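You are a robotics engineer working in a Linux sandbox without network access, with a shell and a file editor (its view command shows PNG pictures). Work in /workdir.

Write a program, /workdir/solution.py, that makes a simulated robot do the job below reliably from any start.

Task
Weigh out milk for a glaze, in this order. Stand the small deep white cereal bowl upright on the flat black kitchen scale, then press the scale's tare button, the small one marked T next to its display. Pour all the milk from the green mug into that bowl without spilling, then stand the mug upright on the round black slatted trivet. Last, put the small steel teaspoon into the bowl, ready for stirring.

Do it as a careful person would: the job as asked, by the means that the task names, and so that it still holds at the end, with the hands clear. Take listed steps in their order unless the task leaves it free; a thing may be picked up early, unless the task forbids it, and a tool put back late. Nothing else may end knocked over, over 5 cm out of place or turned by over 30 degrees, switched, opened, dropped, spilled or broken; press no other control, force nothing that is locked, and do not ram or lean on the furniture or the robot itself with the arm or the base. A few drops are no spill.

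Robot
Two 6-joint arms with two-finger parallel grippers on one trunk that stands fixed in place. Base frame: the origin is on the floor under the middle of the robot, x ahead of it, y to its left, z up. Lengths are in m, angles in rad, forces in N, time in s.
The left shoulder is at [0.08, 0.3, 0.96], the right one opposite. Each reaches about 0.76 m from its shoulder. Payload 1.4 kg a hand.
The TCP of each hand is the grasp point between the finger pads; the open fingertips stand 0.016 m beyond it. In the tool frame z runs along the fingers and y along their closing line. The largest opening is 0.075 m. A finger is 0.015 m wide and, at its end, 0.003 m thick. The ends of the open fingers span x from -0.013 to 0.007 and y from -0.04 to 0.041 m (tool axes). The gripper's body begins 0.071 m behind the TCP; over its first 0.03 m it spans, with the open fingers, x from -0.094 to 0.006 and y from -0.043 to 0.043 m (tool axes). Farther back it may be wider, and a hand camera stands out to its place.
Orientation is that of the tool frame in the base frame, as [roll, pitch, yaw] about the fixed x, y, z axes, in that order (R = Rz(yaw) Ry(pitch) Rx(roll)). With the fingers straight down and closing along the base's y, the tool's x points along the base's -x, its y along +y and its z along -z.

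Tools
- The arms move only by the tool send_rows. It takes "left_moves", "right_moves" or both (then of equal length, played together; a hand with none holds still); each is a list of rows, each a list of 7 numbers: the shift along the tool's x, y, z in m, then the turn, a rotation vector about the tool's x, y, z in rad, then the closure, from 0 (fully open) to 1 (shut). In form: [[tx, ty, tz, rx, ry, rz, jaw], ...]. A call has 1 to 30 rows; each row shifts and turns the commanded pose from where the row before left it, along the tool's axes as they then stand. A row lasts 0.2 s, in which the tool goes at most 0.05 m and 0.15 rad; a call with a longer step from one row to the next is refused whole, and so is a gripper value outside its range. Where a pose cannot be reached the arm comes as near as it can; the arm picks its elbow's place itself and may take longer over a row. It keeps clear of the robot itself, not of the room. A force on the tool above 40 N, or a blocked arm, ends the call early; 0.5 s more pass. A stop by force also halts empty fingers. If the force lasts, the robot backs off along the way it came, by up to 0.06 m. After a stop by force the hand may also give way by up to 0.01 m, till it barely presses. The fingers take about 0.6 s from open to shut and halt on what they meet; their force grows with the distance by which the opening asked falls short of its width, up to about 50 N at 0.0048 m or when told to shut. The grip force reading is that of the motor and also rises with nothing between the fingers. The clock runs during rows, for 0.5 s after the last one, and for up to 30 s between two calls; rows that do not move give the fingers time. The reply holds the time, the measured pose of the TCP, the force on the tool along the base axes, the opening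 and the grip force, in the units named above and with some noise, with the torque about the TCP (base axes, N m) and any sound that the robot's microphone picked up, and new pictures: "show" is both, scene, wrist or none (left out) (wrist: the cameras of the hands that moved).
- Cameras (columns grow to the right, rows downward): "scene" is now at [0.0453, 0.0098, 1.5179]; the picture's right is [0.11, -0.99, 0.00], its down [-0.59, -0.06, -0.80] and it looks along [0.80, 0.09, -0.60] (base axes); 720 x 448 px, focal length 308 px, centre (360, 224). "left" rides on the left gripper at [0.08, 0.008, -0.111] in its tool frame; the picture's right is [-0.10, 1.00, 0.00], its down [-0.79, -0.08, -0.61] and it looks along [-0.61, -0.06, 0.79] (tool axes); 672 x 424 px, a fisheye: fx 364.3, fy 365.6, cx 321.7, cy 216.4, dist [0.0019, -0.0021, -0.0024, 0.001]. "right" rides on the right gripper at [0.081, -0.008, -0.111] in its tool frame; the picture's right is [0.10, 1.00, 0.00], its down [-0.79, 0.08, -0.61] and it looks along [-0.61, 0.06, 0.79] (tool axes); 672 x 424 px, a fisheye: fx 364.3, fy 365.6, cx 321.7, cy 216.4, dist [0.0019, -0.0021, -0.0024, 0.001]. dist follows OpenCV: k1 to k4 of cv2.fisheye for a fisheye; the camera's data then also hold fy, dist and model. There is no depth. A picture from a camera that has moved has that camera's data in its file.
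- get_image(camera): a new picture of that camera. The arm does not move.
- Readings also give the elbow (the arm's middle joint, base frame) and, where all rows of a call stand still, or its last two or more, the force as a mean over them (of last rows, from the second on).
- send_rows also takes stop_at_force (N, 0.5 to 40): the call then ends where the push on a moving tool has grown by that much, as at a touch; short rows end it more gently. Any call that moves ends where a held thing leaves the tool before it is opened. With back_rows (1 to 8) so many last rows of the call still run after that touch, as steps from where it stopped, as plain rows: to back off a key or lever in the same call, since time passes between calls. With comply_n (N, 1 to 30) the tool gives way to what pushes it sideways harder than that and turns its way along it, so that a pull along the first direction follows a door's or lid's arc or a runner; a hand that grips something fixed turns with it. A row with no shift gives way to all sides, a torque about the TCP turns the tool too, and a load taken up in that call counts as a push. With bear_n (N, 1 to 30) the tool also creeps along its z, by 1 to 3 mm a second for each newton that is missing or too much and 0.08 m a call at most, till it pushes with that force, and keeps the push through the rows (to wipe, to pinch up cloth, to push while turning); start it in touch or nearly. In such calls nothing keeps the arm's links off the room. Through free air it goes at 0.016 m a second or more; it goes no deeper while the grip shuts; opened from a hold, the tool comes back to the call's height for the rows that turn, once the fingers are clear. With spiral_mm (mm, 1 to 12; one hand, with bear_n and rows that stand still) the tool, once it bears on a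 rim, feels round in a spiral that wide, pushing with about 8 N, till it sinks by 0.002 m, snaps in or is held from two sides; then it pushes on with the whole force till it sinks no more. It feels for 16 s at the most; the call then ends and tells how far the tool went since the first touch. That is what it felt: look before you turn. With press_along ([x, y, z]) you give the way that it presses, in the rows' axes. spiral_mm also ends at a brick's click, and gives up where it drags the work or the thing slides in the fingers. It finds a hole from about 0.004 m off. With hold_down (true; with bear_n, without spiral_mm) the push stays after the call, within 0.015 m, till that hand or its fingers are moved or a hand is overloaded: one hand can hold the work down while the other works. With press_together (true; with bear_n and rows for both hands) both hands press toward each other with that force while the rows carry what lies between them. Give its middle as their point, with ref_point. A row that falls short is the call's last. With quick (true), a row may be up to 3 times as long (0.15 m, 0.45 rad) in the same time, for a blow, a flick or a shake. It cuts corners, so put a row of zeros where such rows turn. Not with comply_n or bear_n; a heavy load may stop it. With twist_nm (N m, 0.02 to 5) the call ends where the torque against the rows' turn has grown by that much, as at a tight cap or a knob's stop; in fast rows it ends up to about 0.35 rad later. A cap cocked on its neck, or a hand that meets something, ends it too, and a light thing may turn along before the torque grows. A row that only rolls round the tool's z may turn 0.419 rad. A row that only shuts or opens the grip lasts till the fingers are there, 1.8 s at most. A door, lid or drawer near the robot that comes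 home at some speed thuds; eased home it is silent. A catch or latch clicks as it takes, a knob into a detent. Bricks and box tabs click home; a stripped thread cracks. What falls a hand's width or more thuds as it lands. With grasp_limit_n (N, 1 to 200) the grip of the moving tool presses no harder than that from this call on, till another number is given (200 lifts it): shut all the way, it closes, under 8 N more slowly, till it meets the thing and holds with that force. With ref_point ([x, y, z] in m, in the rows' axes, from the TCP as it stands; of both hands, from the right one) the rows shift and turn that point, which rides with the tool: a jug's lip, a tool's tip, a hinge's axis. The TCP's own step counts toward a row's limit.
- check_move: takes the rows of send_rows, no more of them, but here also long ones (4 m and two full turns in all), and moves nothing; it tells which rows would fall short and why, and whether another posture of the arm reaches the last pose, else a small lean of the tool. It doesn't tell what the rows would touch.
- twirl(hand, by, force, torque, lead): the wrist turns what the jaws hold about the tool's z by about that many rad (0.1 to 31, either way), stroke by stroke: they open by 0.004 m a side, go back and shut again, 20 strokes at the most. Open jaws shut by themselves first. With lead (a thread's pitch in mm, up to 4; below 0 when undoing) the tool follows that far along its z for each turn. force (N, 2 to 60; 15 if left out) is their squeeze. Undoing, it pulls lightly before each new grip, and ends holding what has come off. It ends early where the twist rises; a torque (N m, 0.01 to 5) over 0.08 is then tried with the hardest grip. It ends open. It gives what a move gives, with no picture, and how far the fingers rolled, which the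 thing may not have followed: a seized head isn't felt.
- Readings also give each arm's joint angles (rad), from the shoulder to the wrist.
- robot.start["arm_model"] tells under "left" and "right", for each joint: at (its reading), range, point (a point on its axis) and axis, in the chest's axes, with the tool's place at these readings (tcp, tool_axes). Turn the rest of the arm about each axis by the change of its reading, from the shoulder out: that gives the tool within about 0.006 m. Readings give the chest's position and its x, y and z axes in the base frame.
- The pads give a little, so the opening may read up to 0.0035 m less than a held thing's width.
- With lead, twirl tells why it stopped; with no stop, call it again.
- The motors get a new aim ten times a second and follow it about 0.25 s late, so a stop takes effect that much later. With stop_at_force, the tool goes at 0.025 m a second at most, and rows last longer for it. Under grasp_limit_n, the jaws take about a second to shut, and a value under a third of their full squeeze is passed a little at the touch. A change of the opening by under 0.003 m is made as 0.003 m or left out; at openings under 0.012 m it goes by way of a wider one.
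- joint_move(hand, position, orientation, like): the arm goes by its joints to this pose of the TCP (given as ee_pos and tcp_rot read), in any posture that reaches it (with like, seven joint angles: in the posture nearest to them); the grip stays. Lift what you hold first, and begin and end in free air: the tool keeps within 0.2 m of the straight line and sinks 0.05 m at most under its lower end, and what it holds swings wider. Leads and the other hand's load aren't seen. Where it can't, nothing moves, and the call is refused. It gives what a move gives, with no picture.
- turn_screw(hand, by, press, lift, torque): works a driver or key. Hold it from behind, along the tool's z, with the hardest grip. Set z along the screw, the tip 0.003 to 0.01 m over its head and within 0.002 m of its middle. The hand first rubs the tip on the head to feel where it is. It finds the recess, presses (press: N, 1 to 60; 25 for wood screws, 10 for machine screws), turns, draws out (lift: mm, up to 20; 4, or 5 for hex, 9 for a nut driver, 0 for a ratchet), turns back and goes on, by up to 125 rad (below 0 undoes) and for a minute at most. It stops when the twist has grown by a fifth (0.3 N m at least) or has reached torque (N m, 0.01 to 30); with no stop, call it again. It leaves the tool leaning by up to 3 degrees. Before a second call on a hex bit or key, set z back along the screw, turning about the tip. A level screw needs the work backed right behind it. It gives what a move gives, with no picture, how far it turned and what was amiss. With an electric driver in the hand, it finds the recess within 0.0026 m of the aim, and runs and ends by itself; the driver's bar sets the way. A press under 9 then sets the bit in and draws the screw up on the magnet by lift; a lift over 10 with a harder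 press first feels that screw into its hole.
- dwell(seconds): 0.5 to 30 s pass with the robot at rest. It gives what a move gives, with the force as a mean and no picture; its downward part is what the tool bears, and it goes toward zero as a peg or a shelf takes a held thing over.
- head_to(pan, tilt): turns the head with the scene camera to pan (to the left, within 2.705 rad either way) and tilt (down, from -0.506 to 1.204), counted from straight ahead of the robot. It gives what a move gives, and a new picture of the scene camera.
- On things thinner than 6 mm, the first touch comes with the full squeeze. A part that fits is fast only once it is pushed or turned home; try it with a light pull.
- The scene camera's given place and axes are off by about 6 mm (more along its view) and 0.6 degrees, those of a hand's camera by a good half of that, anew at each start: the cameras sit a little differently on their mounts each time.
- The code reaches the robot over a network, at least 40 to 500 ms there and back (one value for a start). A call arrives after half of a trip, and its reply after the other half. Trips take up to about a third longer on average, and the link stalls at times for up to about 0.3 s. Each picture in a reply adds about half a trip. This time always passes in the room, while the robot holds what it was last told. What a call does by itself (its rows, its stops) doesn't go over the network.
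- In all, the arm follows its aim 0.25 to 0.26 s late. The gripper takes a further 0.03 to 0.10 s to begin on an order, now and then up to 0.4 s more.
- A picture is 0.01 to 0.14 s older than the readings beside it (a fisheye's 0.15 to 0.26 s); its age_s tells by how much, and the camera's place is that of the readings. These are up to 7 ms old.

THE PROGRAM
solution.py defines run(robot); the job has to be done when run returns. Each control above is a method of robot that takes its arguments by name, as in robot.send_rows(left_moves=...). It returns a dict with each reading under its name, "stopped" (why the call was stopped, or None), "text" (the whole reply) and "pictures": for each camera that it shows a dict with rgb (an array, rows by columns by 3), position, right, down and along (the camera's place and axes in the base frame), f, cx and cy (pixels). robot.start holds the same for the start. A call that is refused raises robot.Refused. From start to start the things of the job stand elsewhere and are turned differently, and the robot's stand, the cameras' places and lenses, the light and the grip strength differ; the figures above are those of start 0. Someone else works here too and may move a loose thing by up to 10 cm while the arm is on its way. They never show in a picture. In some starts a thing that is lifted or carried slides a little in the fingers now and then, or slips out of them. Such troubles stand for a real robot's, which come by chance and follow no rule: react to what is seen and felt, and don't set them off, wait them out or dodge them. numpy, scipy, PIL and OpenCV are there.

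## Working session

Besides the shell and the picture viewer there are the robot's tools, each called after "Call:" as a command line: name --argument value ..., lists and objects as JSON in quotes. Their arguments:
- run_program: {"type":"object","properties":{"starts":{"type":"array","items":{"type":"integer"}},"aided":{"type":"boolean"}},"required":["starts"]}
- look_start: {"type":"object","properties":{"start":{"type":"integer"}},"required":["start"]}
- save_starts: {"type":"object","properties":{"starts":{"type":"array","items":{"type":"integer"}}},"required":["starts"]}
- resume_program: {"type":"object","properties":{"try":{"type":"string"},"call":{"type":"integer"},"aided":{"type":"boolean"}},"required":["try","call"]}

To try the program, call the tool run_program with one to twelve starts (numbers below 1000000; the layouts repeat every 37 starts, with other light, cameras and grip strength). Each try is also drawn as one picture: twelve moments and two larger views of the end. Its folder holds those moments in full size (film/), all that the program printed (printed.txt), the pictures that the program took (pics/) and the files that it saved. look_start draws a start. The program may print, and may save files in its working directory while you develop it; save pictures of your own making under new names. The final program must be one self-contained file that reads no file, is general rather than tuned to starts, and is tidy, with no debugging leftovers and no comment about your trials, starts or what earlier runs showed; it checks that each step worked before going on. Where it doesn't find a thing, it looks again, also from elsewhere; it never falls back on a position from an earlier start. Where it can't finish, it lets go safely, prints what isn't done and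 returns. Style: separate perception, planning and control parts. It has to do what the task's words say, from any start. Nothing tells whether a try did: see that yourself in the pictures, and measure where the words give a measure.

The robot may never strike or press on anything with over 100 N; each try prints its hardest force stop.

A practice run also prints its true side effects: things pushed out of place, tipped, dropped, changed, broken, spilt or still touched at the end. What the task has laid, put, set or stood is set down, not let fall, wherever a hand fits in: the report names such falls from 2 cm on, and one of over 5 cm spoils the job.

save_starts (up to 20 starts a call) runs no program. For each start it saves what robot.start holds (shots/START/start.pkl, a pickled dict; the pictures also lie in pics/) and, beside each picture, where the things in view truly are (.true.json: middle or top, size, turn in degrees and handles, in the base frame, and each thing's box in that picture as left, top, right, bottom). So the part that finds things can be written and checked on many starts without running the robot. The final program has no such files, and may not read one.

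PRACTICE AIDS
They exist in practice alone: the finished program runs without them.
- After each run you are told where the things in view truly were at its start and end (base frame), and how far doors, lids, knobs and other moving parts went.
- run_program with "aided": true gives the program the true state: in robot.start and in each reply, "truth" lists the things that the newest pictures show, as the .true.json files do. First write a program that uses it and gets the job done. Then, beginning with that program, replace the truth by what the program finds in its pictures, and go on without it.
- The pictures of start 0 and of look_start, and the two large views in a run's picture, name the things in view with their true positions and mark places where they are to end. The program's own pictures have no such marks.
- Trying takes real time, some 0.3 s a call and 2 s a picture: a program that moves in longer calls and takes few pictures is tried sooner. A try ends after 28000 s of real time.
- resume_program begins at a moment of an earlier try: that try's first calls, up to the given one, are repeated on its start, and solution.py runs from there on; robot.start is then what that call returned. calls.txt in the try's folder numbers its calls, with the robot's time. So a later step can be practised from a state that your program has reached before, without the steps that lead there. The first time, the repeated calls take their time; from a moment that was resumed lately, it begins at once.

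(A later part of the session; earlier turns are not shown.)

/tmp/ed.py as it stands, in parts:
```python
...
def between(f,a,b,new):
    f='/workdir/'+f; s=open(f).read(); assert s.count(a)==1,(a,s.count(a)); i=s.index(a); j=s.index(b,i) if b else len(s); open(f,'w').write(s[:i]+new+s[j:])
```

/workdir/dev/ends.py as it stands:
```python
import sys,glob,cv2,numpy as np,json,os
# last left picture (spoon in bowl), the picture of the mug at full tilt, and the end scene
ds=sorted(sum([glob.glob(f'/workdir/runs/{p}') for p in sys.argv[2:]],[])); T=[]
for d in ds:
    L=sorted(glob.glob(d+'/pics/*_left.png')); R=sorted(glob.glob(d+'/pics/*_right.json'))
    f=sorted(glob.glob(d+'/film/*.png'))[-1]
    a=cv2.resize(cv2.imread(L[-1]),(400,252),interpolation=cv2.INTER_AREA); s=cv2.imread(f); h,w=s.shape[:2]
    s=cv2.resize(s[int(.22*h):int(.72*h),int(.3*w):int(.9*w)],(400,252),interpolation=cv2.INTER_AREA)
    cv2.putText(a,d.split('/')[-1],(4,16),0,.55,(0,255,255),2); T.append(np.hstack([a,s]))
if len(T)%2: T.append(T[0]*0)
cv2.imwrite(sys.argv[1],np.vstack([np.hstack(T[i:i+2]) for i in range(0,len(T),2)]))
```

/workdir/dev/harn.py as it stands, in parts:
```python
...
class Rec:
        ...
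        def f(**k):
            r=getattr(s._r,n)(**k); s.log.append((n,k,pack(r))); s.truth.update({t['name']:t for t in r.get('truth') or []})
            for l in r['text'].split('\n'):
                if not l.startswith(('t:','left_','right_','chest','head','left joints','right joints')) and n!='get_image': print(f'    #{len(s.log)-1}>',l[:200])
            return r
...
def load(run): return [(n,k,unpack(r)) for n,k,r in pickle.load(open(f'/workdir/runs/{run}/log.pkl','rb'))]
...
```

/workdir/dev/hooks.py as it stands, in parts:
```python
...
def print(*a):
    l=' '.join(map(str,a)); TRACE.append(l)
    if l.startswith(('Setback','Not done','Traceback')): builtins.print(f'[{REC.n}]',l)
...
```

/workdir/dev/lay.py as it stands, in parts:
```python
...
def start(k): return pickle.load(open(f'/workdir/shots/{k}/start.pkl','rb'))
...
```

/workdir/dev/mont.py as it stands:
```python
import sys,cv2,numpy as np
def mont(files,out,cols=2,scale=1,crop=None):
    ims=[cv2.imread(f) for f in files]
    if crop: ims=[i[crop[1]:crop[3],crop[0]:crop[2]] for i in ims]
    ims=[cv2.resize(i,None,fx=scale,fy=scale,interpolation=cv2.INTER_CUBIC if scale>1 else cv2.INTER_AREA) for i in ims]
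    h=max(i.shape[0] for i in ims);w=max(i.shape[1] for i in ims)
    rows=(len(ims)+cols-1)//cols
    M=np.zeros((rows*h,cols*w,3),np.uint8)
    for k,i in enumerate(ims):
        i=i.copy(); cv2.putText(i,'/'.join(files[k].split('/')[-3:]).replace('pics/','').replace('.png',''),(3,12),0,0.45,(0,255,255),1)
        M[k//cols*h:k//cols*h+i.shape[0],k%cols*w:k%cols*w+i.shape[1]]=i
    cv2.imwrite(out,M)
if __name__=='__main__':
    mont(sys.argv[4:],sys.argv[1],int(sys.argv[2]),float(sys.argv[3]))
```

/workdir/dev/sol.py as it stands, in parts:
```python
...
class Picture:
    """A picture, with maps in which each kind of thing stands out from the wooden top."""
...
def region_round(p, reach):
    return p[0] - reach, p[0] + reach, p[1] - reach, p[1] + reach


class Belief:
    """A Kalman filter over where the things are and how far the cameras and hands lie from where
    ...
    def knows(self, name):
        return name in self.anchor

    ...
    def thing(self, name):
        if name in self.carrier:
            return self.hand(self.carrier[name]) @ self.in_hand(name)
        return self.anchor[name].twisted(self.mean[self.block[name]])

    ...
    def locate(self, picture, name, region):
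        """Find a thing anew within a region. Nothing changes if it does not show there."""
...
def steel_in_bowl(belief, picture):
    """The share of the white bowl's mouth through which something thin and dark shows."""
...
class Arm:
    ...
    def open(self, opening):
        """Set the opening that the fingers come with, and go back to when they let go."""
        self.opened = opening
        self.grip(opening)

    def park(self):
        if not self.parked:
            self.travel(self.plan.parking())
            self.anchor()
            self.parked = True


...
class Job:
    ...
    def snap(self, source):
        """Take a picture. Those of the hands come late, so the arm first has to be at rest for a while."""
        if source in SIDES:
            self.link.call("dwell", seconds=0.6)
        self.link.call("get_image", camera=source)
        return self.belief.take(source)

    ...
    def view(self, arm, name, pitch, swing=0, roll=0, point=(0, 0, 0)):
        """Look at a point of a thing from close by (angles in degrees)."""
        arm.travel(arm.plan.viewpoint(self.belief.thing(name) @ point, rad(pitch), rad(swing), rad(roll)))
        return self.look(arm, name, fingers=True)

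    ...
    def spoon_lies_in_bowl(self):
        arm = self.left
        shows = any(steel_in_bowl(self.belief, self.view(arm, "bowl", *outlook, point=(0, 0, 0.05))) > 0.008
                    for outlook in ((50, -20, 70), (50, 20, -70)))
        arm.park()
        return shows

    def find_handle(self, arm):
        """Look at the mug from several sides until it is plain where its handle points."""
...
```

View /tmp/m.png

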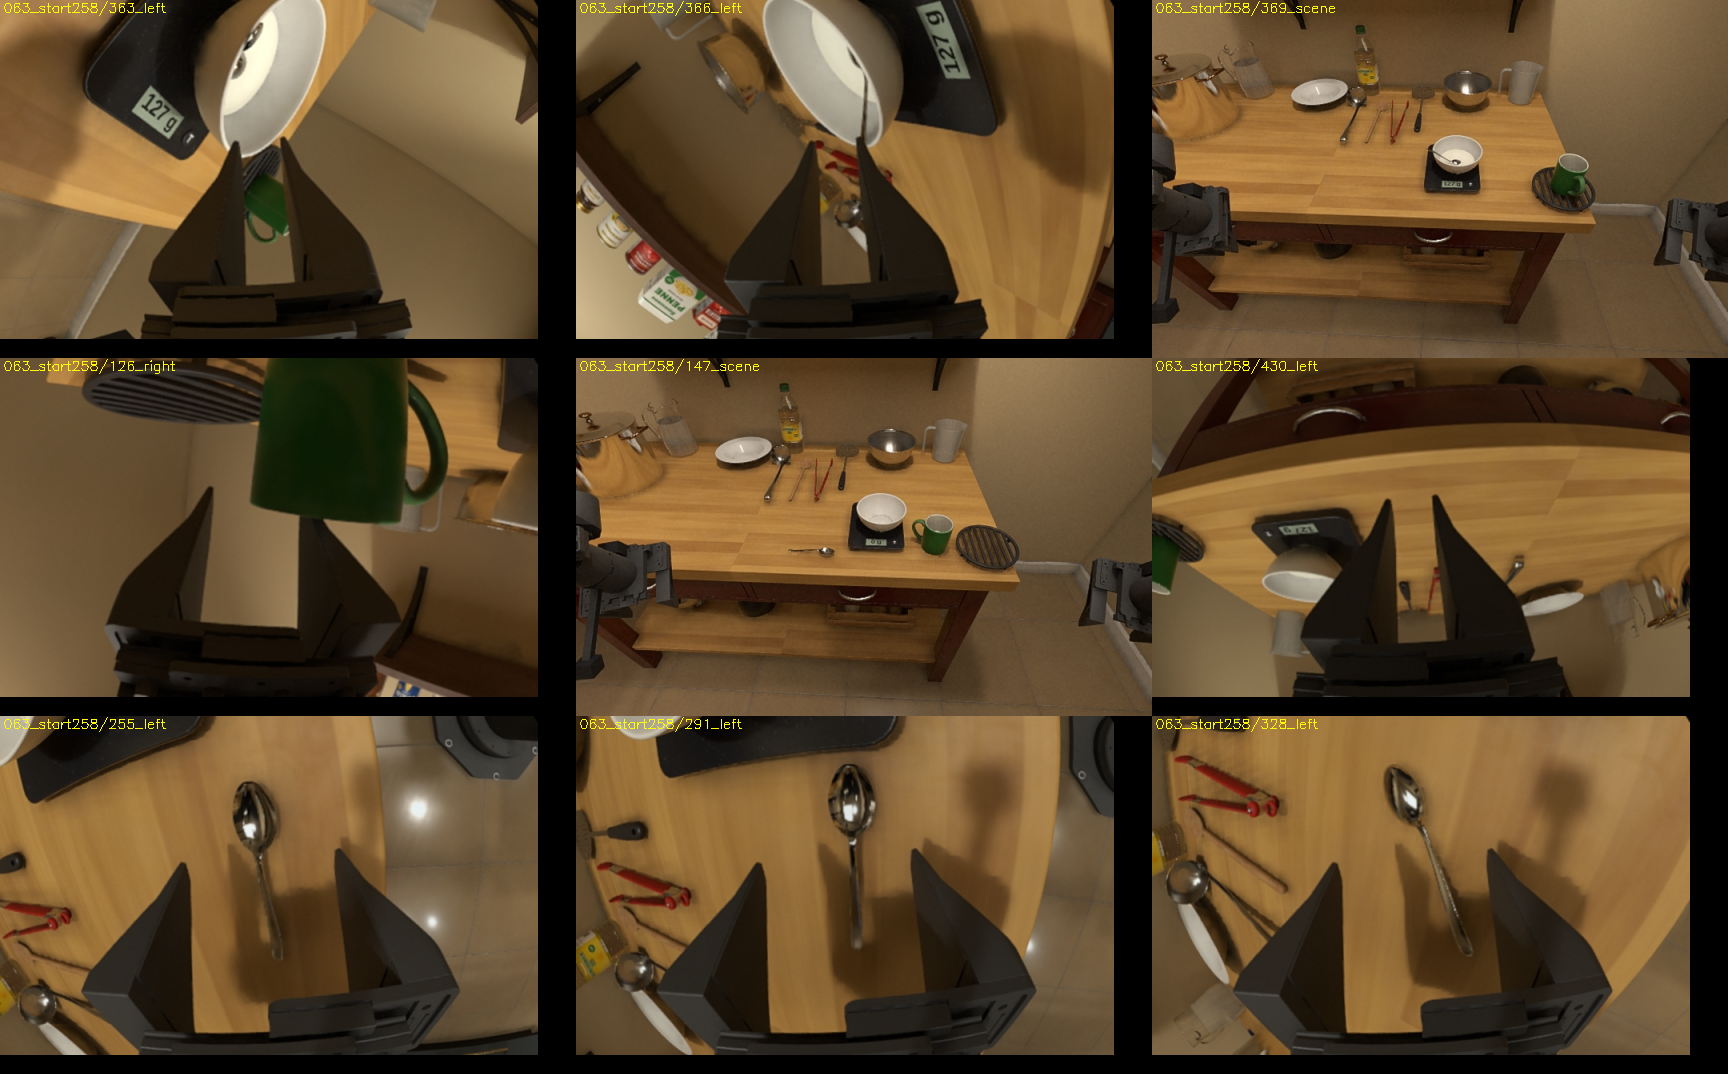

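```bash
cd /workdir/dev && cat > t_in2.py <<'P'
from harn import *
import glob,json,sys
class L: pass
st=pickle.load(open('/workdir/shots/22/start.pkl','rb'))
def measure(png,js):
    d=json.load(open(js)); d['rgb']=cv2.imread(png)[...,::-1]
    if d['rgb'].shape[:2]!=(448,720): return 'size'+str(d['rgb'].shape)
    link=L(); link.reply=st; link.swung={'left':0.,'right':0.}; B=Belief(link)
    pic=Picture(d,'scene')
    B.locate(pic,'scale',(.55,.8,-.08,.26))
    if not B.knows('scale') or not B.locate(pic,'bowl',region_round(B.thing('scale').p,.08)): return 'nobowl'
    return '%.3f'%steel_in_bowl(B,pic)
for d in sorted(sum([glob.glob(f'/workdir/runs/{p}') for p in sys.argv[1:]],[])):
    S=sorted(glob.glob(d+'/pics/*_scene.json')); first=json.load(open(S[1]))
    left=[int(f.split('/')[-1][:3]) for f in sorted(glob.glob(d+'/pics/*_right.json'))]
    # the two surveys that follow each other after the mug has been stood down
    nums=[int(f.split('/')[-1][:3]) for f in S]
    pair=[S[i] for i in range(1,len(S)-1) if nums[i+1]==nums[i]+1 and nums[i]>150 and nums[i]-1 not in left][:1]
    end=sorted(glob.glob(d+'/film/*.png'))[-1]
    print(d[-12:],'without',[measure(p[:-4]+'png',p) for p in pair],'with',measure(end,pair[0] if pair else S[1]),flush=True)
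P
(OMP_NUM_THREADS=1 python t_in2.py '061_*' '062_start23*' > /tmp/a.txt & OMP_NUM_THREADS=1 python t_in2.py '062_start24*' '063_*' > /tmp/b.txt; wait); cat /tmp/a.txt /tmp/b.txt
```

```text
061_start222 without ['0.000'] with size(400, 640, 3)
061_start223 without ['0.000'] with size(400, 640, 3)
061_start224 without ['0.000'] with size(400, 640, 3)
061_start225 without ['0.000'] with size(400, 640, 3)
061_start226 without ['0.000'] with size(400, 640, 3)
061_start227 without ['0.000'] with size(400, 640, 3)
061_start228 without ['0.000'] with size(400, 640, 3)
061_start229 without ['0.000'] with size(400, 640, 3)
061_start230 without ['0.000'] with size(400, 640, 3)
061_start231 without ['0.000'] with size(400, 640, 3)
061_start232 without ['0.000'] with size(400, 640, 3)
061_start233 without ['0.000'] with size(400, 640, 3)
062_start234 without ['0.000'] with size(400, 640, 3)
062_start235 without ['0.000'] with size(400, 640, 3)
062_start236 without ['0.000'] with size(400, 640, 3)
062_start237 without ['0.000'] with size(400, 640, 3)
062_start238 without ['0.000'] with size(400, 640, 3)
062_start239 without ['0.000'] with size(400, 640, 3)
062_start240 without ['0.000'] with size(400, 640, 3)
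062_start241 without ['0.000'] with size(400, 640, 3)
062_start242 without ['0.000'] with size(400, 640, 3)
062_start243 without ['0.000'] with size(400, 640, 3)
062_start244 without ['0.000'] with size(400, 640, 3)
062_start245 without ['nobowl'] with size(400, 640, 3)
063_start246 without ['nobowl'] with size(400, 640, 3)
063_start247 without ['0.000'] with size(400, 640, 3)
063_start248 without ['nobowl'] with size(400, 640, 3)
063_start249 without ['0.000'] with size(400, 640, 3)
063_start250 without ['0.000'] with size(400, 640, 3)
063_start251 without ['nobowl'] with size(400, 640, 3)
063_start252 without ['nobowl'] with size(400, 640, 3)
063_start253 without ['0.000'] with size(400, 640, 3)
063_start254 without ['0.000'] with size(400, 640, 3)
063_start255 without ['0.000'] with size(400, 640, 3)
063_start256 without ['nobowl'] with size(400, 640, 3)
063_start258 without ['0.000'] with size(400, 640, 3)
```

```bash
cd /workdir/dev && sed -i "s/    if d\['rgb'\].shape\[:2\]!=(448,720): return .*/    d['rgb']=cv2.resize(d['rgb'],(720,448))/; s/    B.locate(pic,'scale',(.55,.8,-.08,.26))/    B.locate(pic,'scale',(.42,.92,-.55,.65)); B.update(pic)/" t_in2.py && cat >> t_in2.py <<'P'
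if '063_*' in sys.argv:
    for n in (369,378,379,380,381,392,401,492):
        p=f'/workdir/runs/063_start258/pics/{n}_scene.'; print(n,measure(p+'png',p+'json'))
P
(OMP_NUM_THREADS=1 python t_in2.py '061_*' '062_start23*' > /tmp/a.txt & OMP_NUM_THREADS=1 python t_in2.py '062_start24*' '063_*' > /tmp/b.txt; wait); cat /tmp/a.txt /tmp/b.txt
```

```text
061_start222 without ['0.000'] with 0.045
061_start223 without ['0.000'] with 0.050
061_start224 without ['0.000'] with 0.026
061_start225 without ['0.000'] with 0.044
061_start226 without ['0.000'] with 0.014
061_start227 without ['0.000'] with 0.045
061_start228 without ['0.000'] with 0.038
061_start229 without ['0.000'] with 0.011
061_start230 without ['0.000'] with 0.005
061_start231 without ['0.000'] with 0.045
061_start232 without ['0.000'] with 0.043
061_start233 without ['0.000'] with 0.032
062_start234 without ['0.000'] with 0.042
062_start235 without ['nobowl'] with 0.036
062_start236 without ['0.000'] with 0.014
062_start237 without ['0.000'] with 0.041
062_start238 without ['0.000'] with 0.038
062_start239 without ['0.000'] with 0.038
062_start240 without ['0.000'] with 0.015
062_start241 without ['0.000'] with 0.046
062_start242 without ['0.000'] with 0.031
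062_start243 without ['0.000'] with 0.016
062_start244 without ['0.000'] with 0.032
062_start245 without ['nobowl'] with 0.042
063_start246 without ['nobowl'] with 0.024
063_start247 without ['0.000'] with 0.057
063_start248 without ['nobowl'] with 0.035
063_start249 without ['0.000'] with 0.020
063_start250 without ['0.000'] with 0.044
063_start251 without ['nobowl'] with 0.031
063_start252 without ['nobowl'] with 0.027
063_start253 without ['0.000'] with 0.020
063_start254 without ['0.000'] with 0.033
063_start255 without ['0.000'] with 0.062
063_start256 without ['nobowl'] with 0.038
063_start258 without ['0.000'] with 0.021
369 0.022
378 0.022
379 0.024
380 0.027
381 0.022
392 0.024
401 0.023
492 0.022
```

```bash
cd /workdir && cp solution.py dev/solution_063.py && cd dev && python - <<'P'
from ed import *
between('src/f_job.py','    def spoon_lies_in_bowl(self):','    def find_handle(self, arm):','''    def spoon_lies_in_bowl(self):
        """Look into the bowl with the hand's camera, and then with the head's, which sees deeper into a far one."""
        arm = self.left

        def shows_in(picture):
            return steel_in_bowl(self.belief, picture) > 0.008

        shows = any(shows_in(self.view(arm, "bowl", *outlook, point=(0, 0, 0.05)))
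                    for outlook in ((50, -20, 70), (50, 20, -70)))
        arm.park()
        return shows or shows_in(self.snap("scene"))

''')
P
cd ..; awk 'length>120' src/*.py; bash dev/build.sh "FROM='lay_spoon'; TAKEN=True"; diff dev/sol.py dev/solution_063.py
```

```text
1702d1701
<         """Look into the bowl with the hand's camera, and then with the head's, which sees deeper into a far one."""
1704,1708c1703
< 
<         def shows_in(picture):
<             return steel_in_bowl(self.belief, picture) > 0.008
< 
<         shows = any(shows_in(self.view(arm, "bowl", *outlook, point=(0, 0, 0.05)))
---
>         shows = any(steel_in_bowl(self.belief, self.view(arm, "bowl", *outlook, point=(0, 0, 0.05))) > 0.008
1711c1706
<         return shows or shows_in(self.snap("scene"))
---
>         return shows
```

Call:
resume_program --try "063_start258" --call 334

```text
start 258: the program ran to its end; ended at 586 s after 18 calls; force stops 0; side effects: none; picture: runs/064_start258/film.png
truly, at the start (base frame, m): cereal bowl middle [0.738, 0.218, 0.914], turned -15.0 degrees; kitchen scale middle [0.73, -0.006, 0.889], turned -90.0 degrees; kitchen scale tare button middle [0.644, -0.061, 0.899], slid to -0.0 (shut 0.0, open 0.002); mug middle [0.824, -0.231, 0.927], turned 10.0 degrees; trivet middle [0.65, -0.336, 0.889], turned 0.0 degrees; teaspoon middle [0.611, 0.185, 0.887], turned -93.0 degrees
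truly, at the end (base frame, m): cereal bowl middle [0.725, -0.019, 0.932], turned -66.0 degrees; kitchen scale middle [0.73, -0.006, 0.889], turned -90.0 degrees; kitchen scale tare button middle [0.644, -0.061, 0.899], slid to -0.0 (shut 0.0, open 0.002); mug middle [0.631, -0.338, 0.945], turned -170.0 degrees; trivet middle [0.65, -0.336, 0.889], turned 0.0 degrees; teaspoon middle [0.712, 0.016, 0.944], turned -81.0 degrees
truly, parts that move: kitchen scale tare button slides from 0 (shut) to 2 (open) mm: -0 at the start, -0 to 0.5 on the way, -0 at the end; cutlery drawer slides from 0 (shut) to 400 (open) mm: 0 at the start, 0 to 0 on the way, 0 at the end
[ 18   586] cpu 3
```

```bash
cd /workdir && grep "steel_in_bowl\|Setback\|Not done" runs/064_start258/trace.txt; cp dev/sol.py solution.py && python -m py_compile solution.py && cp -r src dev/src_064; md5sum solution.py; grep -n "pickle\|truth\|RESUME\|/workdir" solution.py; python - <<'P'
import ast,re
s=open('/workdir/solution.py').read(); t=ast.parse(s)
names=[n.name for n in ast.walk(t) if isinstance(n,(ast.FunctionDef,ast.ClassDef))]
names+=[x.id for n in ast.walk(t) if isinstance(n,ast.Assign) for tg in n.targets for x in ast.walk(tg) if isinstance(x,ast.Name) and x.id.isupper()]
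print('unused:',[n for n in set(names) if len(re.findall(r'\b'+n+r'\b',s))<2])
print([l.strip() for l in s.split('\n') if 'print(' in l])
P
```

```text
[ 12   573] steel_in_bowl 0.0 (0.0s)
[ 15   581] steel_in_bowl 0.0004739785761683572 (0.0s)
[ 18   586] steel_in_bowl 0.025879230258792303 (0.0s)
10bc3d4c62f3c17621b1f7618aba0c8f  solution.py
unused: ['__matmul__']
['print(f"Setback: {setback}.")', 'print("Not done: " + "; ".join(name for name, _ in steps) + ".")']
```

Call:
run_program --starts '[257,295,1001,2024,3333,4711,10007,23456,77777,123456,500001,999983]'

```text
start 257: the program ran to its end; ended at 264 s after 168 calls; force stops 0; side effects: none; picture: runs/065_start257/film.png
truly, at the start (base frame, m): cereal bowl middle [0.703, 0.356, 0.914], turned -94.0 degrees; kitchen scale middle [0.699, 0.138, 0.889], turned -107.0 degrees; kitchen scale tare button middle [0.601, 0.111, 0.899], slid to -0.0 (shut 0.0, open 0.002); mug middle [0.652, -0.044, 0.927], turned 180.0 degrees; trivet middle [0.628, -0.216, 0.889], turned -163.0 degrees; teaspoon middle [0.512, 0.268, 0.887], turned -69.0 degrees; cutlery drawer middle [0.731, 0.099, 0.725], slid to 0.0 (shut 0.0, open 0.4)
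truly, at the end (base frame, m): cereal bowl middle [0.682, 0.116, 0.932], turned -120.0 degrees; kitchen scale middle [0.699, 0.138, 0.889], turned -107.0 degrees; kitchen scale tare button middle [0.601, 0.111, 0.899], slid to -0.0 (shut 0.0, open 0.002); mug middle [0.606, -0.22, 0.945], turned -168.0 degrees; trivet middle [0.628, -0.216, 0.889], turned -163.0 degrees; teaspoon middle [0.708, 0.135, 0.946], turned -134.0 degrees
truly, parts that move: kitchen scale tare button slides from 0 (shut) to 2 (open) mm: -0 at the start, -0 to 2 on the way, -0 at the end; cutlery drawer slides from 0 (shut) to 400 (open) mm: 0 at the start, 0 to 0 on the way, 0 at the end

start 295: the program ran to its end; ended at 424 s after 256 calls; force stops 0; side effects: none; picture: runs/065_start295/film.png
truly, at the start (base frame, m): cereal bowl middle [0.738, 0.218, 0.914], turned -15.0 degrees; kitchen scale middle [0.73, -0.006, 0.889], turned -90.0 degrees; kitchen scale tare button middle [0.644, -0.061, 0.899], slid to -0.0 (shut 0.0, open 0.002); mug middle [0.824, -0.231, 0.927], turned 10.0 degrees; trivet middle [0.65, -0.336, 0.889], turned 0.0 degrees; teaspoon middle [0.611, 0.185, 0.887], turned -93.0 degrees
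truly, at the end (base frame, m): cereal bowl middle [0.715, 0.002, 0.932], turned -19.0 degrees; kitchen scale middle [0.73, -0.006, 0.889], turned -90.0 degrees; kitchen scale tare button middle [0.644, -0.061, 0.899], slid to -0.0 (shut 0.0, open 0.002); mug middle [0.632, -0.341, 0.945], turned -170.0 degrees; trivet middle [0.65, -0.336, 0.889], turned 0.0 degrees; teaspoon middle [0.74, 0.026, 0.947], turned -142.0 degrees
truly, parts that move: kitchen scale tare button slides from 0 (shut) to 2 (open) mm: -0 at the start, -0 to 1.8 on the way, -0 at the end; cutlery drawer slides from 0 (shut) to 400 (open) mm: 0 at the start, 0 to 0 on the way, 0 at the end
Setback: the bowl is not in the fingers.

start 1001: the program ran to its end; ended at 418 s after 225 calls; force stops 0; side effects: none; picture: runs/065_start1001/film.png
truly, at the start (base frame, m): cereal bowl middle [0.665, 0.329, 0.914], turned -3.0 degrees; kitchen scale middle [0.68, 0.05, 0.889], turned -90.0 degrees; kitchen scale tare button middle [0.594, -0.005, 0.899], slid to -0.0 (shut 0.0, open 0.002); mug middle [0.816, -0.16, 0.927], turned -28.0 degrees; trivet middle [0.611, -0.323, 0.889], turned -13.0 degrees; teaspoon middle [0.54, 0.13, 0.887], turned 90.0 degrees
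truly, at the end (base frame, m): cereal bowl middle [0.696, 0.045, 0.932], turned -33.0 degrees; kitchen scale middle [0.68, 0.05, 0.889], turned -90.0 degrees; kitchen scale tare button middle [0.594, -0.005, 0.899], slid to -0.0 (shut 0.0, open 0.002); mug middle [0.589, -0.321, 0.945], turned -179.0 degrees; trivet middle [0.611, -0.323, 0.889], turned -13.0 degrees; teaspoon middle [0.695, 0.014, 0.946], turned 92.0 degrees
truly, parts that move: kitchen scale tare button slides from 0 (shut) to 2 (open) mm: -0 at the start, -0 to 2 on the way, -0 at the end; cutlery drawer slides from 0 (shut) to 400 (open) mm: 0 at the start, 0 to 0 on the way, 0 at the end

start 2024: the program ran to its end; ended at 310 s after 197 calls; force stops 0; side effects: none; picture: runs/065_start2024/film.png
truly, at the start (base frame, m): cereal bowl middle [0.617, 0.379, 0.914], turned 78.0 degrees; kitchen scale middle [0.649, 0.1, 0.889], turned -90.0 degrees; kitchen scale tare button middle [0.563, 0.045, 0.899], slid to -0.0 (shut 0.0, open 0.002); mug middle [0.779, -0.142, 0.927], turned -84.0 degrees; trivet middle [0.556, -0.264, 0.889], turned 172.0 degrees; teaspoon middle [0.509, 0.18, 0.887], turned 90.0 degrees
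truly, at the end (base frame, m): cereal bowl middle [0.661, 0.094, 0.932], turned 47.0 degrees; kitchen scale middle [0.649, 0.1, 0.889], turned -90.0 degrees; kitchen scale tare button middle [0.563, 0.045, 0.899], slid to -0.0 (shut 0.0, open 0.002); mug middle [0.537, -0.261, 0.945], turned 175.0 degrees; trivet middle [0.556, -0.264, 0.889], turned 172.0 degrees; teaspoon middle [0.66, 0.059, 0.947], turned 85.0 degrees
truly, parts that move: kitchen scale tare button slides from 0 (shut) to 2 (open) mm: -0 at the start, -0 to 2 on the way, -0 at the end; cutlery drawer slides from 0 (shut) to 400 (open) mm: 0 at the start, 0 to 0 on the way, 0 at the end

start 3333: the program ran to its end; ended at 351 s after 197 calls; force stops 0; side effects: none; picture: runs/065_start3333/film.png
truly, at the start (base frame, m): cereal bowl middle [0.689, 0.275, 0.914], turned 109.0 degrees; kitchen scale middle [0.612, 0.037, 0.889], turned -90.0 degrees; kitchen scale tare button middle [0.526, -0.018, 0.899], slid to -0.0 (shut 0.0, open 0.002); mug middle [0.736, -0.182, 0.927], turned -113.0 degrees; trivet middle [0.554, -0.281, 0.889], turned -180.0 degrees; teaspoon middle [0.538, 0.241, 0.887], turned -69.0 degrees; cutlery drawer middle [0.731, 0.099, 0.725], slid to 0.0 (shut 0.0, open 0.4)
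truly, at the end (base frame, m): cereal bowl middle [0.621, 0.033, 0.932], turned 80.0 degrees; kitchen scale middle [0.612, 0.037, 0.889], turned -90.0 degrees; kitchen scale tare button middle [0.526, -0.018, 0.899], slid to -0.0 (shut 0.0, open 0.002); mug middle [0.532, -0.277, 0.945], turned 167.0 degrees; trivet middle [0.554, -0.281, 0.889], turned -180.0 degrees; teaspoon middle [0.647, 0.055, 0.946], turned -129.0 degrees
truly, parts that move: kitchen scale tare button slides from 0 (shut) to 2 (open) mm: -0 at the start, -0 to 0.6 on the way, -0 at the end; cutlery drawer slides from 0 (shut) to 400 (open) mm: 0 at the start, 0 to 0 on the way, 0 at the end

start 4711: the program ran to its end; ended at 405 s after 212 calls; force stops 0; side effects: none; picture: runs/065_start4711/film.png
truly, at the start (base frame, m): cereal bowl middle [0.7, 0.228, 0.914], turned -170.0 degrees; kitchen scale middle [0.68, 0.015, 0.889], turned -90.0 degrees; kitchen scale tare button middle [0.594, -0.04, 0.899], slid to -0.0 (shut 0.0, open 0.002); mug middle [0.667, -0.145, 0.927], turned 14.0 degrees; trivet middle [0.58, -0.313, 0.889], turned -179.0 degrees; teaspoon middle [0.535, 0.197, 0.887], turned -68.0 degrees; cutlery drawer middle [0.731, 0.049, 0.725], slid to 0.0 (shut 0.0, open 0.4)
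truly, at the end (base frame, m): cereal bowl middle [0.686, 0.012, 0.932], turned 164.0 degrees; kitchen scale middle [0.68, 0.015, 0.889], turned -90.0 degrees; kitchen scale tare button middle [0.594, -0.04, 0.899], slid to -0.0 (shut 0.0, open 0.002); mug middle [0.562, -0.32, 0.945], turned -162.0 degrees; trivet middle [0.58, -0.313, 0.889], turned -179.0 degrees; teaspoon middle [0.722, 0.024, 0.947], turned -142.0 degrees
truly, parts that move: kitchen scale tare button slides from 0 (shut) to 2 (open) mm: -0 at the start, -0 to 1.9 on the way, -0 at the end; cutlery drawer slides from 0 (shut) to 400 (open) mm: 0 at the start, 0 to 0 on the way, 0 at the end
Setback: the bowl is not where it was.

start 10007: the program ran to its end; ended at 330 s after 203 calls; force stops 0; side effects: none; picture: runs/065_start10007/film.png
truly, at the start (base frame, m): cereal bowl middle [0.68, 0.401, 0.914], turned -21.0 degrees; kitchen scale middle [0.68, 0.194, 0.889], turned -90.0 degrees; kitchen scale tare button middle [0.594, 0.139, 0.899], slid to -0.0 (shut 0.0, open 0.002); mug middle [0.62, 0.032, 0.927], turned 1.0 degrees; trivet middle [0.745, -0.147, 0.889], turned -131.0 degrees; teaspoon middle [0.554, 0.403, 0.887], turned -92.0 degrees
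truly, at the end (base frame, m): cereal bowl middle [0.669, 0.175, 0.932], turned -43.0 degrees; kitchen scale middle [0.68, 0.194, 0.889], turned -90.0 degrees; kitchen scale tare button middle [0.594, 0.139, 0.899], slid to -0.0 (shut 0.0, open 0.002); mug middle [0.728, -0.157, 0.945], turned -156.0 degrees; trivet middle [0.745, -0.147, 0.889], turned -131.0 degrees; teaspoon middle [0.696, 0.2, 0.947], turned -130.0 degrees
truly, parts that move: kitchen scale tare button slides from 0 (shut) to 2 (open) mm: -0 at the start, -0 to 2 on the way, -0 at the end; cutlery drawer slides from 0 (shut) to 400 (open) mm: 0 at the start, 0 to 0 on the way, 0 at the end

start 23456: the program ran to its end; ended at 304 s after 170 calls; force stops 0; side effects: none; picture: runs/065_start23456/film.png
truly, at the start (base frame, m): cereal bowl middle [0.703, 0.356, 0.914], turned -94.0 degrees; kitchen scale middle [0.699, 0.138, 0.889], turned -107.0 degrees; kitchen scale tare button middle [0.601, 0.111, 0.899], slid to -0.0 (shut 0.0, open 0.002); mug middle [0.652, -0.044, 0.927], turned 180.0 degrees; trivet middle [0.628, -0.216, 0.889], turned -163.0 degrees; teaspoon middle [0.512, 0.268, 0.887], turned -69.0 degrees; cutlery drawer middle [0.731, 0.099, 0.725], slid to 0.0 (shut 0.0, open 0.4)
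truly, at the end (base frame, m): cereal bowl middle [0.685, 0.119, 0.932], turned -110.0 degrees; kitchen scale middle [0.699, 0.138, 0.889], turned -107.0 degrees; kitchen scale tare button middle [0.601, 0.111, 0.899], slid to -0.0 (shut 0.0, open 0.002); mug middle [0.606, -0.22, 0.945], turned -169.0 degrees; trivet middle [0.628, -0.216, 0.889], turned -163.0 degrees; teaspoon middle [0.714, 0.142, 0.947], turned -134.0 degrees
truly, parts that move: kitchen scale tare button slides from 0 (shut) to 2 (open) mm: -0 at the start, -0 to 2 on the way, -0 at the end; cutlery drawer slides from 0 (shut) to 400 (open) mm: 0 at the start, 0 to 0 on the way, 0 at the end

start 77777: the program ran to its end; ended at 404 s after 196 calls; force stops 0; side effects: none; picture: runs/065_start77777/film.png
truly, at the start (base frame, m): cereal bowl middle [0.689, 0.275, 0.914], turned 109.0 degrees; kitchen scale middle [0.612, 0.037, 0.889], turned -90.0 degrees; kitchen scale tare button middle [0.526, -0.018, 0.899], slid to -0.0 (shut 0.0, open 0.002); mug middle [0.736, -0.182, 0.927], turned -113.0 degrees; trivet middle [0.554, -0.281, 0.889], turned -180.0 degrees; teaspoon middle [0.538, 0.241, 0.887], turned -69.0 degrees; cutlery drawer middle [0.731, 0.099, 0.725], slid to 0.0 (shut 0.0, open 0.4)
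truly, at the end (base frame, m): cereal bowl middle [0.621, 0.033, 0.932], turned 82.0 degrees; kitchen scale middle [0.612, 0.037, 0.889], turned -90.0 degrees; kitchen scale tare button middle [0.526, -0.018, 0.899], slid to -0.0 (shut 0.0, open 0.002); mug middle [0.533, -0.274, 0.945], turned 165.0 degrees; trivet middle [0.554, -0.281, 0.889], turned -180.0 degrees; teaspoon middle [0.648, 0.056, 0.947], turned -128.0 degrees
truly, parts that move: kitchen scale tare button slides from 0 (shut) to 2 (open) mm: -0 at the start, -0 to 2 on the way, -0 at the end; cutlery drawer slides from 0 (shut) to 400 (open) mm: 0 at the start, 0 to 0 on the way, 0 at the end

start 123456: the program ran to its end; ended at 284 s after 171 calls; force stops 0; side effects: none; picture: runs/065_start123456/film.png
truly, at the start (base frame, m): cereal bowl middle [0.679, 0.285, 0.914], turned -95.0 degrees; kitchen scale middle [0.68, 0.027, 0.889], turned -90.0 degrees; kitchen scale tare button middle [0.594, -0.028, 0.899], slid to -0.0 (shut 0.0, open 0.002); mug middle [0.604, -0.142, 0.927], turned 174.0 degrees; trivet middle [0.679, -0.356, 0.889], turned 104.0 degrees; teaspoon middle [0.506, 0.116, 0.887], turned -75.0 degrees
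truly, at the end (base frame, m): cereal bowl middle [0.688, 0.028, 0.932], turned -123.0 degrees; kitchen scale middle [0.68, 0.027, 0.889], turned -90.0 degrees; kitchen scale tare button middle [0.594, -0.028, 0.899], slid to -0.0 (shut 0.0, open 0.002); mug middle [0.656, -0.358, 0.945], turned -172.0 degrees; trivet middle [0.679, -0.356, 0.889], turned 104.0 degrees; teaspoon middle [0.718, 0.043, 0.946], turned -141.0 degrees
truly, parts that move: kitchen scale tare button slides from 0 (shut) to 2 (open) mm: -0 at the start, -0 to 1.2 on the way, -0 at the end; cutlery drawer slides from 0 (shut) to 400 (open) mm: 0 at the start, 0 to 0 on the way, 0 at the end

start 500001: the program ran to its end; ended at 267 s after 174 calls; force stops 0; side effects: none; picture: runs/065_start500001/film.png
truly, at the start (base frame, m): cereal bowl middle [0.659, 0.408, 0.914], turned -117.0 degrees; kitchen scale middle [0.68, 0.153, 0.889], turned -90.0 degrees; kitchen scale tare button middle [0.594, 0.098, 0.899], slid to -0.0 (shut 0.0, open 0.002); mug middle [0.697, 0.014, 0.927], turned -178.0 degrees; trivet middle [0.571, -0.224, 0.889], turned 119.0 degrees; teaspoon middle [0.503, 0.239, 0.887], turned -98.0 degrees
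truly, at the end (base frame, m): cereal bowl middle [0.672, 0.137, 0.932], turned -145.0 degrees; kitchen scale middle [0.68, 0.153, 0.889], turned -90.0 degrees; kitchen scale tare button middle [0.594, 0.098, 0.899], slid to -0.0 (shut 0.0, open 0.002); mug middle [0.55, -0.225, 0.945], turned -171.0 degrees; trivet middle [0.571, -0.224, 0.889], turned 119.0 degrees; teaspoon middle [0.701, 0.159, 0.947], turned -132.0 degrees
truly, parts that move: kitchen scale tare button slides from 0 (shut) to 2 (open) mm: -0 at the start, -0 to 0.7 on the way, -0 at the end; cutlery drawer slides from 0 (shut) to 400 (open) mm: 0 at the start, 0 to 0 on the way, 0 at the end

start 999983: the program ran to its end; ended at 451 s after 236 calls; force stops 0; side effects: none; picture: runs/065_start999983/film.png
truly, at the start (base frame, m): cereal bowl middle [0.629, 0.447, 0.914], turned 102.0 degrees; kitchen scale middle [0.696, 0.147, 0.889], turned -98.0 degrees; kitchen scale tare button middle [0.603, 0.105, 0.899], slid to -0.0 (shut 0.0, open 0.002); mug middle [0.72, -0.014, 0.927], turned 5.0 degrees; trivet middle [0.69, -0.232, 0.889], turned 14.0 degrees; teaspoon middle [0.545, 0.207, 0.887], turned 89.0 degrees
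truly, at the end (base frame, m): cereal bowl middle [0.685, 0.126, 0.932], turned 67.0 degrees; kitchen scale middle [0.696, 0.147, 0.889], turned -98.0 degrees; kitchen scale tare button middle [0.603, 0.105, 0.899], slid to -0.0 (shut 0.0, open 0.002); mug middle [0.669, -0.237, 0.945], turned -162.0 degrees; trivet middle [0.69, -0.232, 0.889], turned 13.0 degrees; teaspoon middle [0.696, 0.088, 0.948], turned 103.0 degrees
truly, parts that move: kitchen scale tare button slides from 0 (shut) to 2 (open) mm: -0 at the start, -0 to 0.6 on the way, -0 at the end; cutlery drawer slides from 0 (shut) to 400 (open) mm: 0 at the start, 0 to 0 on the way, 0 at the end
```

```bash
cd /workdir && python dev/ends.py /tmp/m.png '065_*'; R=runs/065_start295/pics; ls $R | grep png | head -24 | tr '\n' ' '; python dev/mont.py /tmp/m2.png 3 0.75 $(ls $R/*.png | sed -n 4,15p); md5sum solution.py runs/065_start257/solution.py
```

```text
000_left.png 000_right.png 000_scene.png 006_scene.png 010_left.png 014_left.png 019_left.png 026_left.png 044_scene.png 045_scene.png 049_left.png 052_left.png 058_left.png 063_left.png 073_left.png 074_scene.png 079_left.png 080_scene.png 091_scene.png 094_right.png 099_right.png 102_right.png 110_right.png 115_scene.png 10bc3d4c62f3c17621b1f7618aba0c8f  solution.py
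10bc3d4c62f3c17621b1f7618aba0c8f  runs/065_start257/solution.py
```

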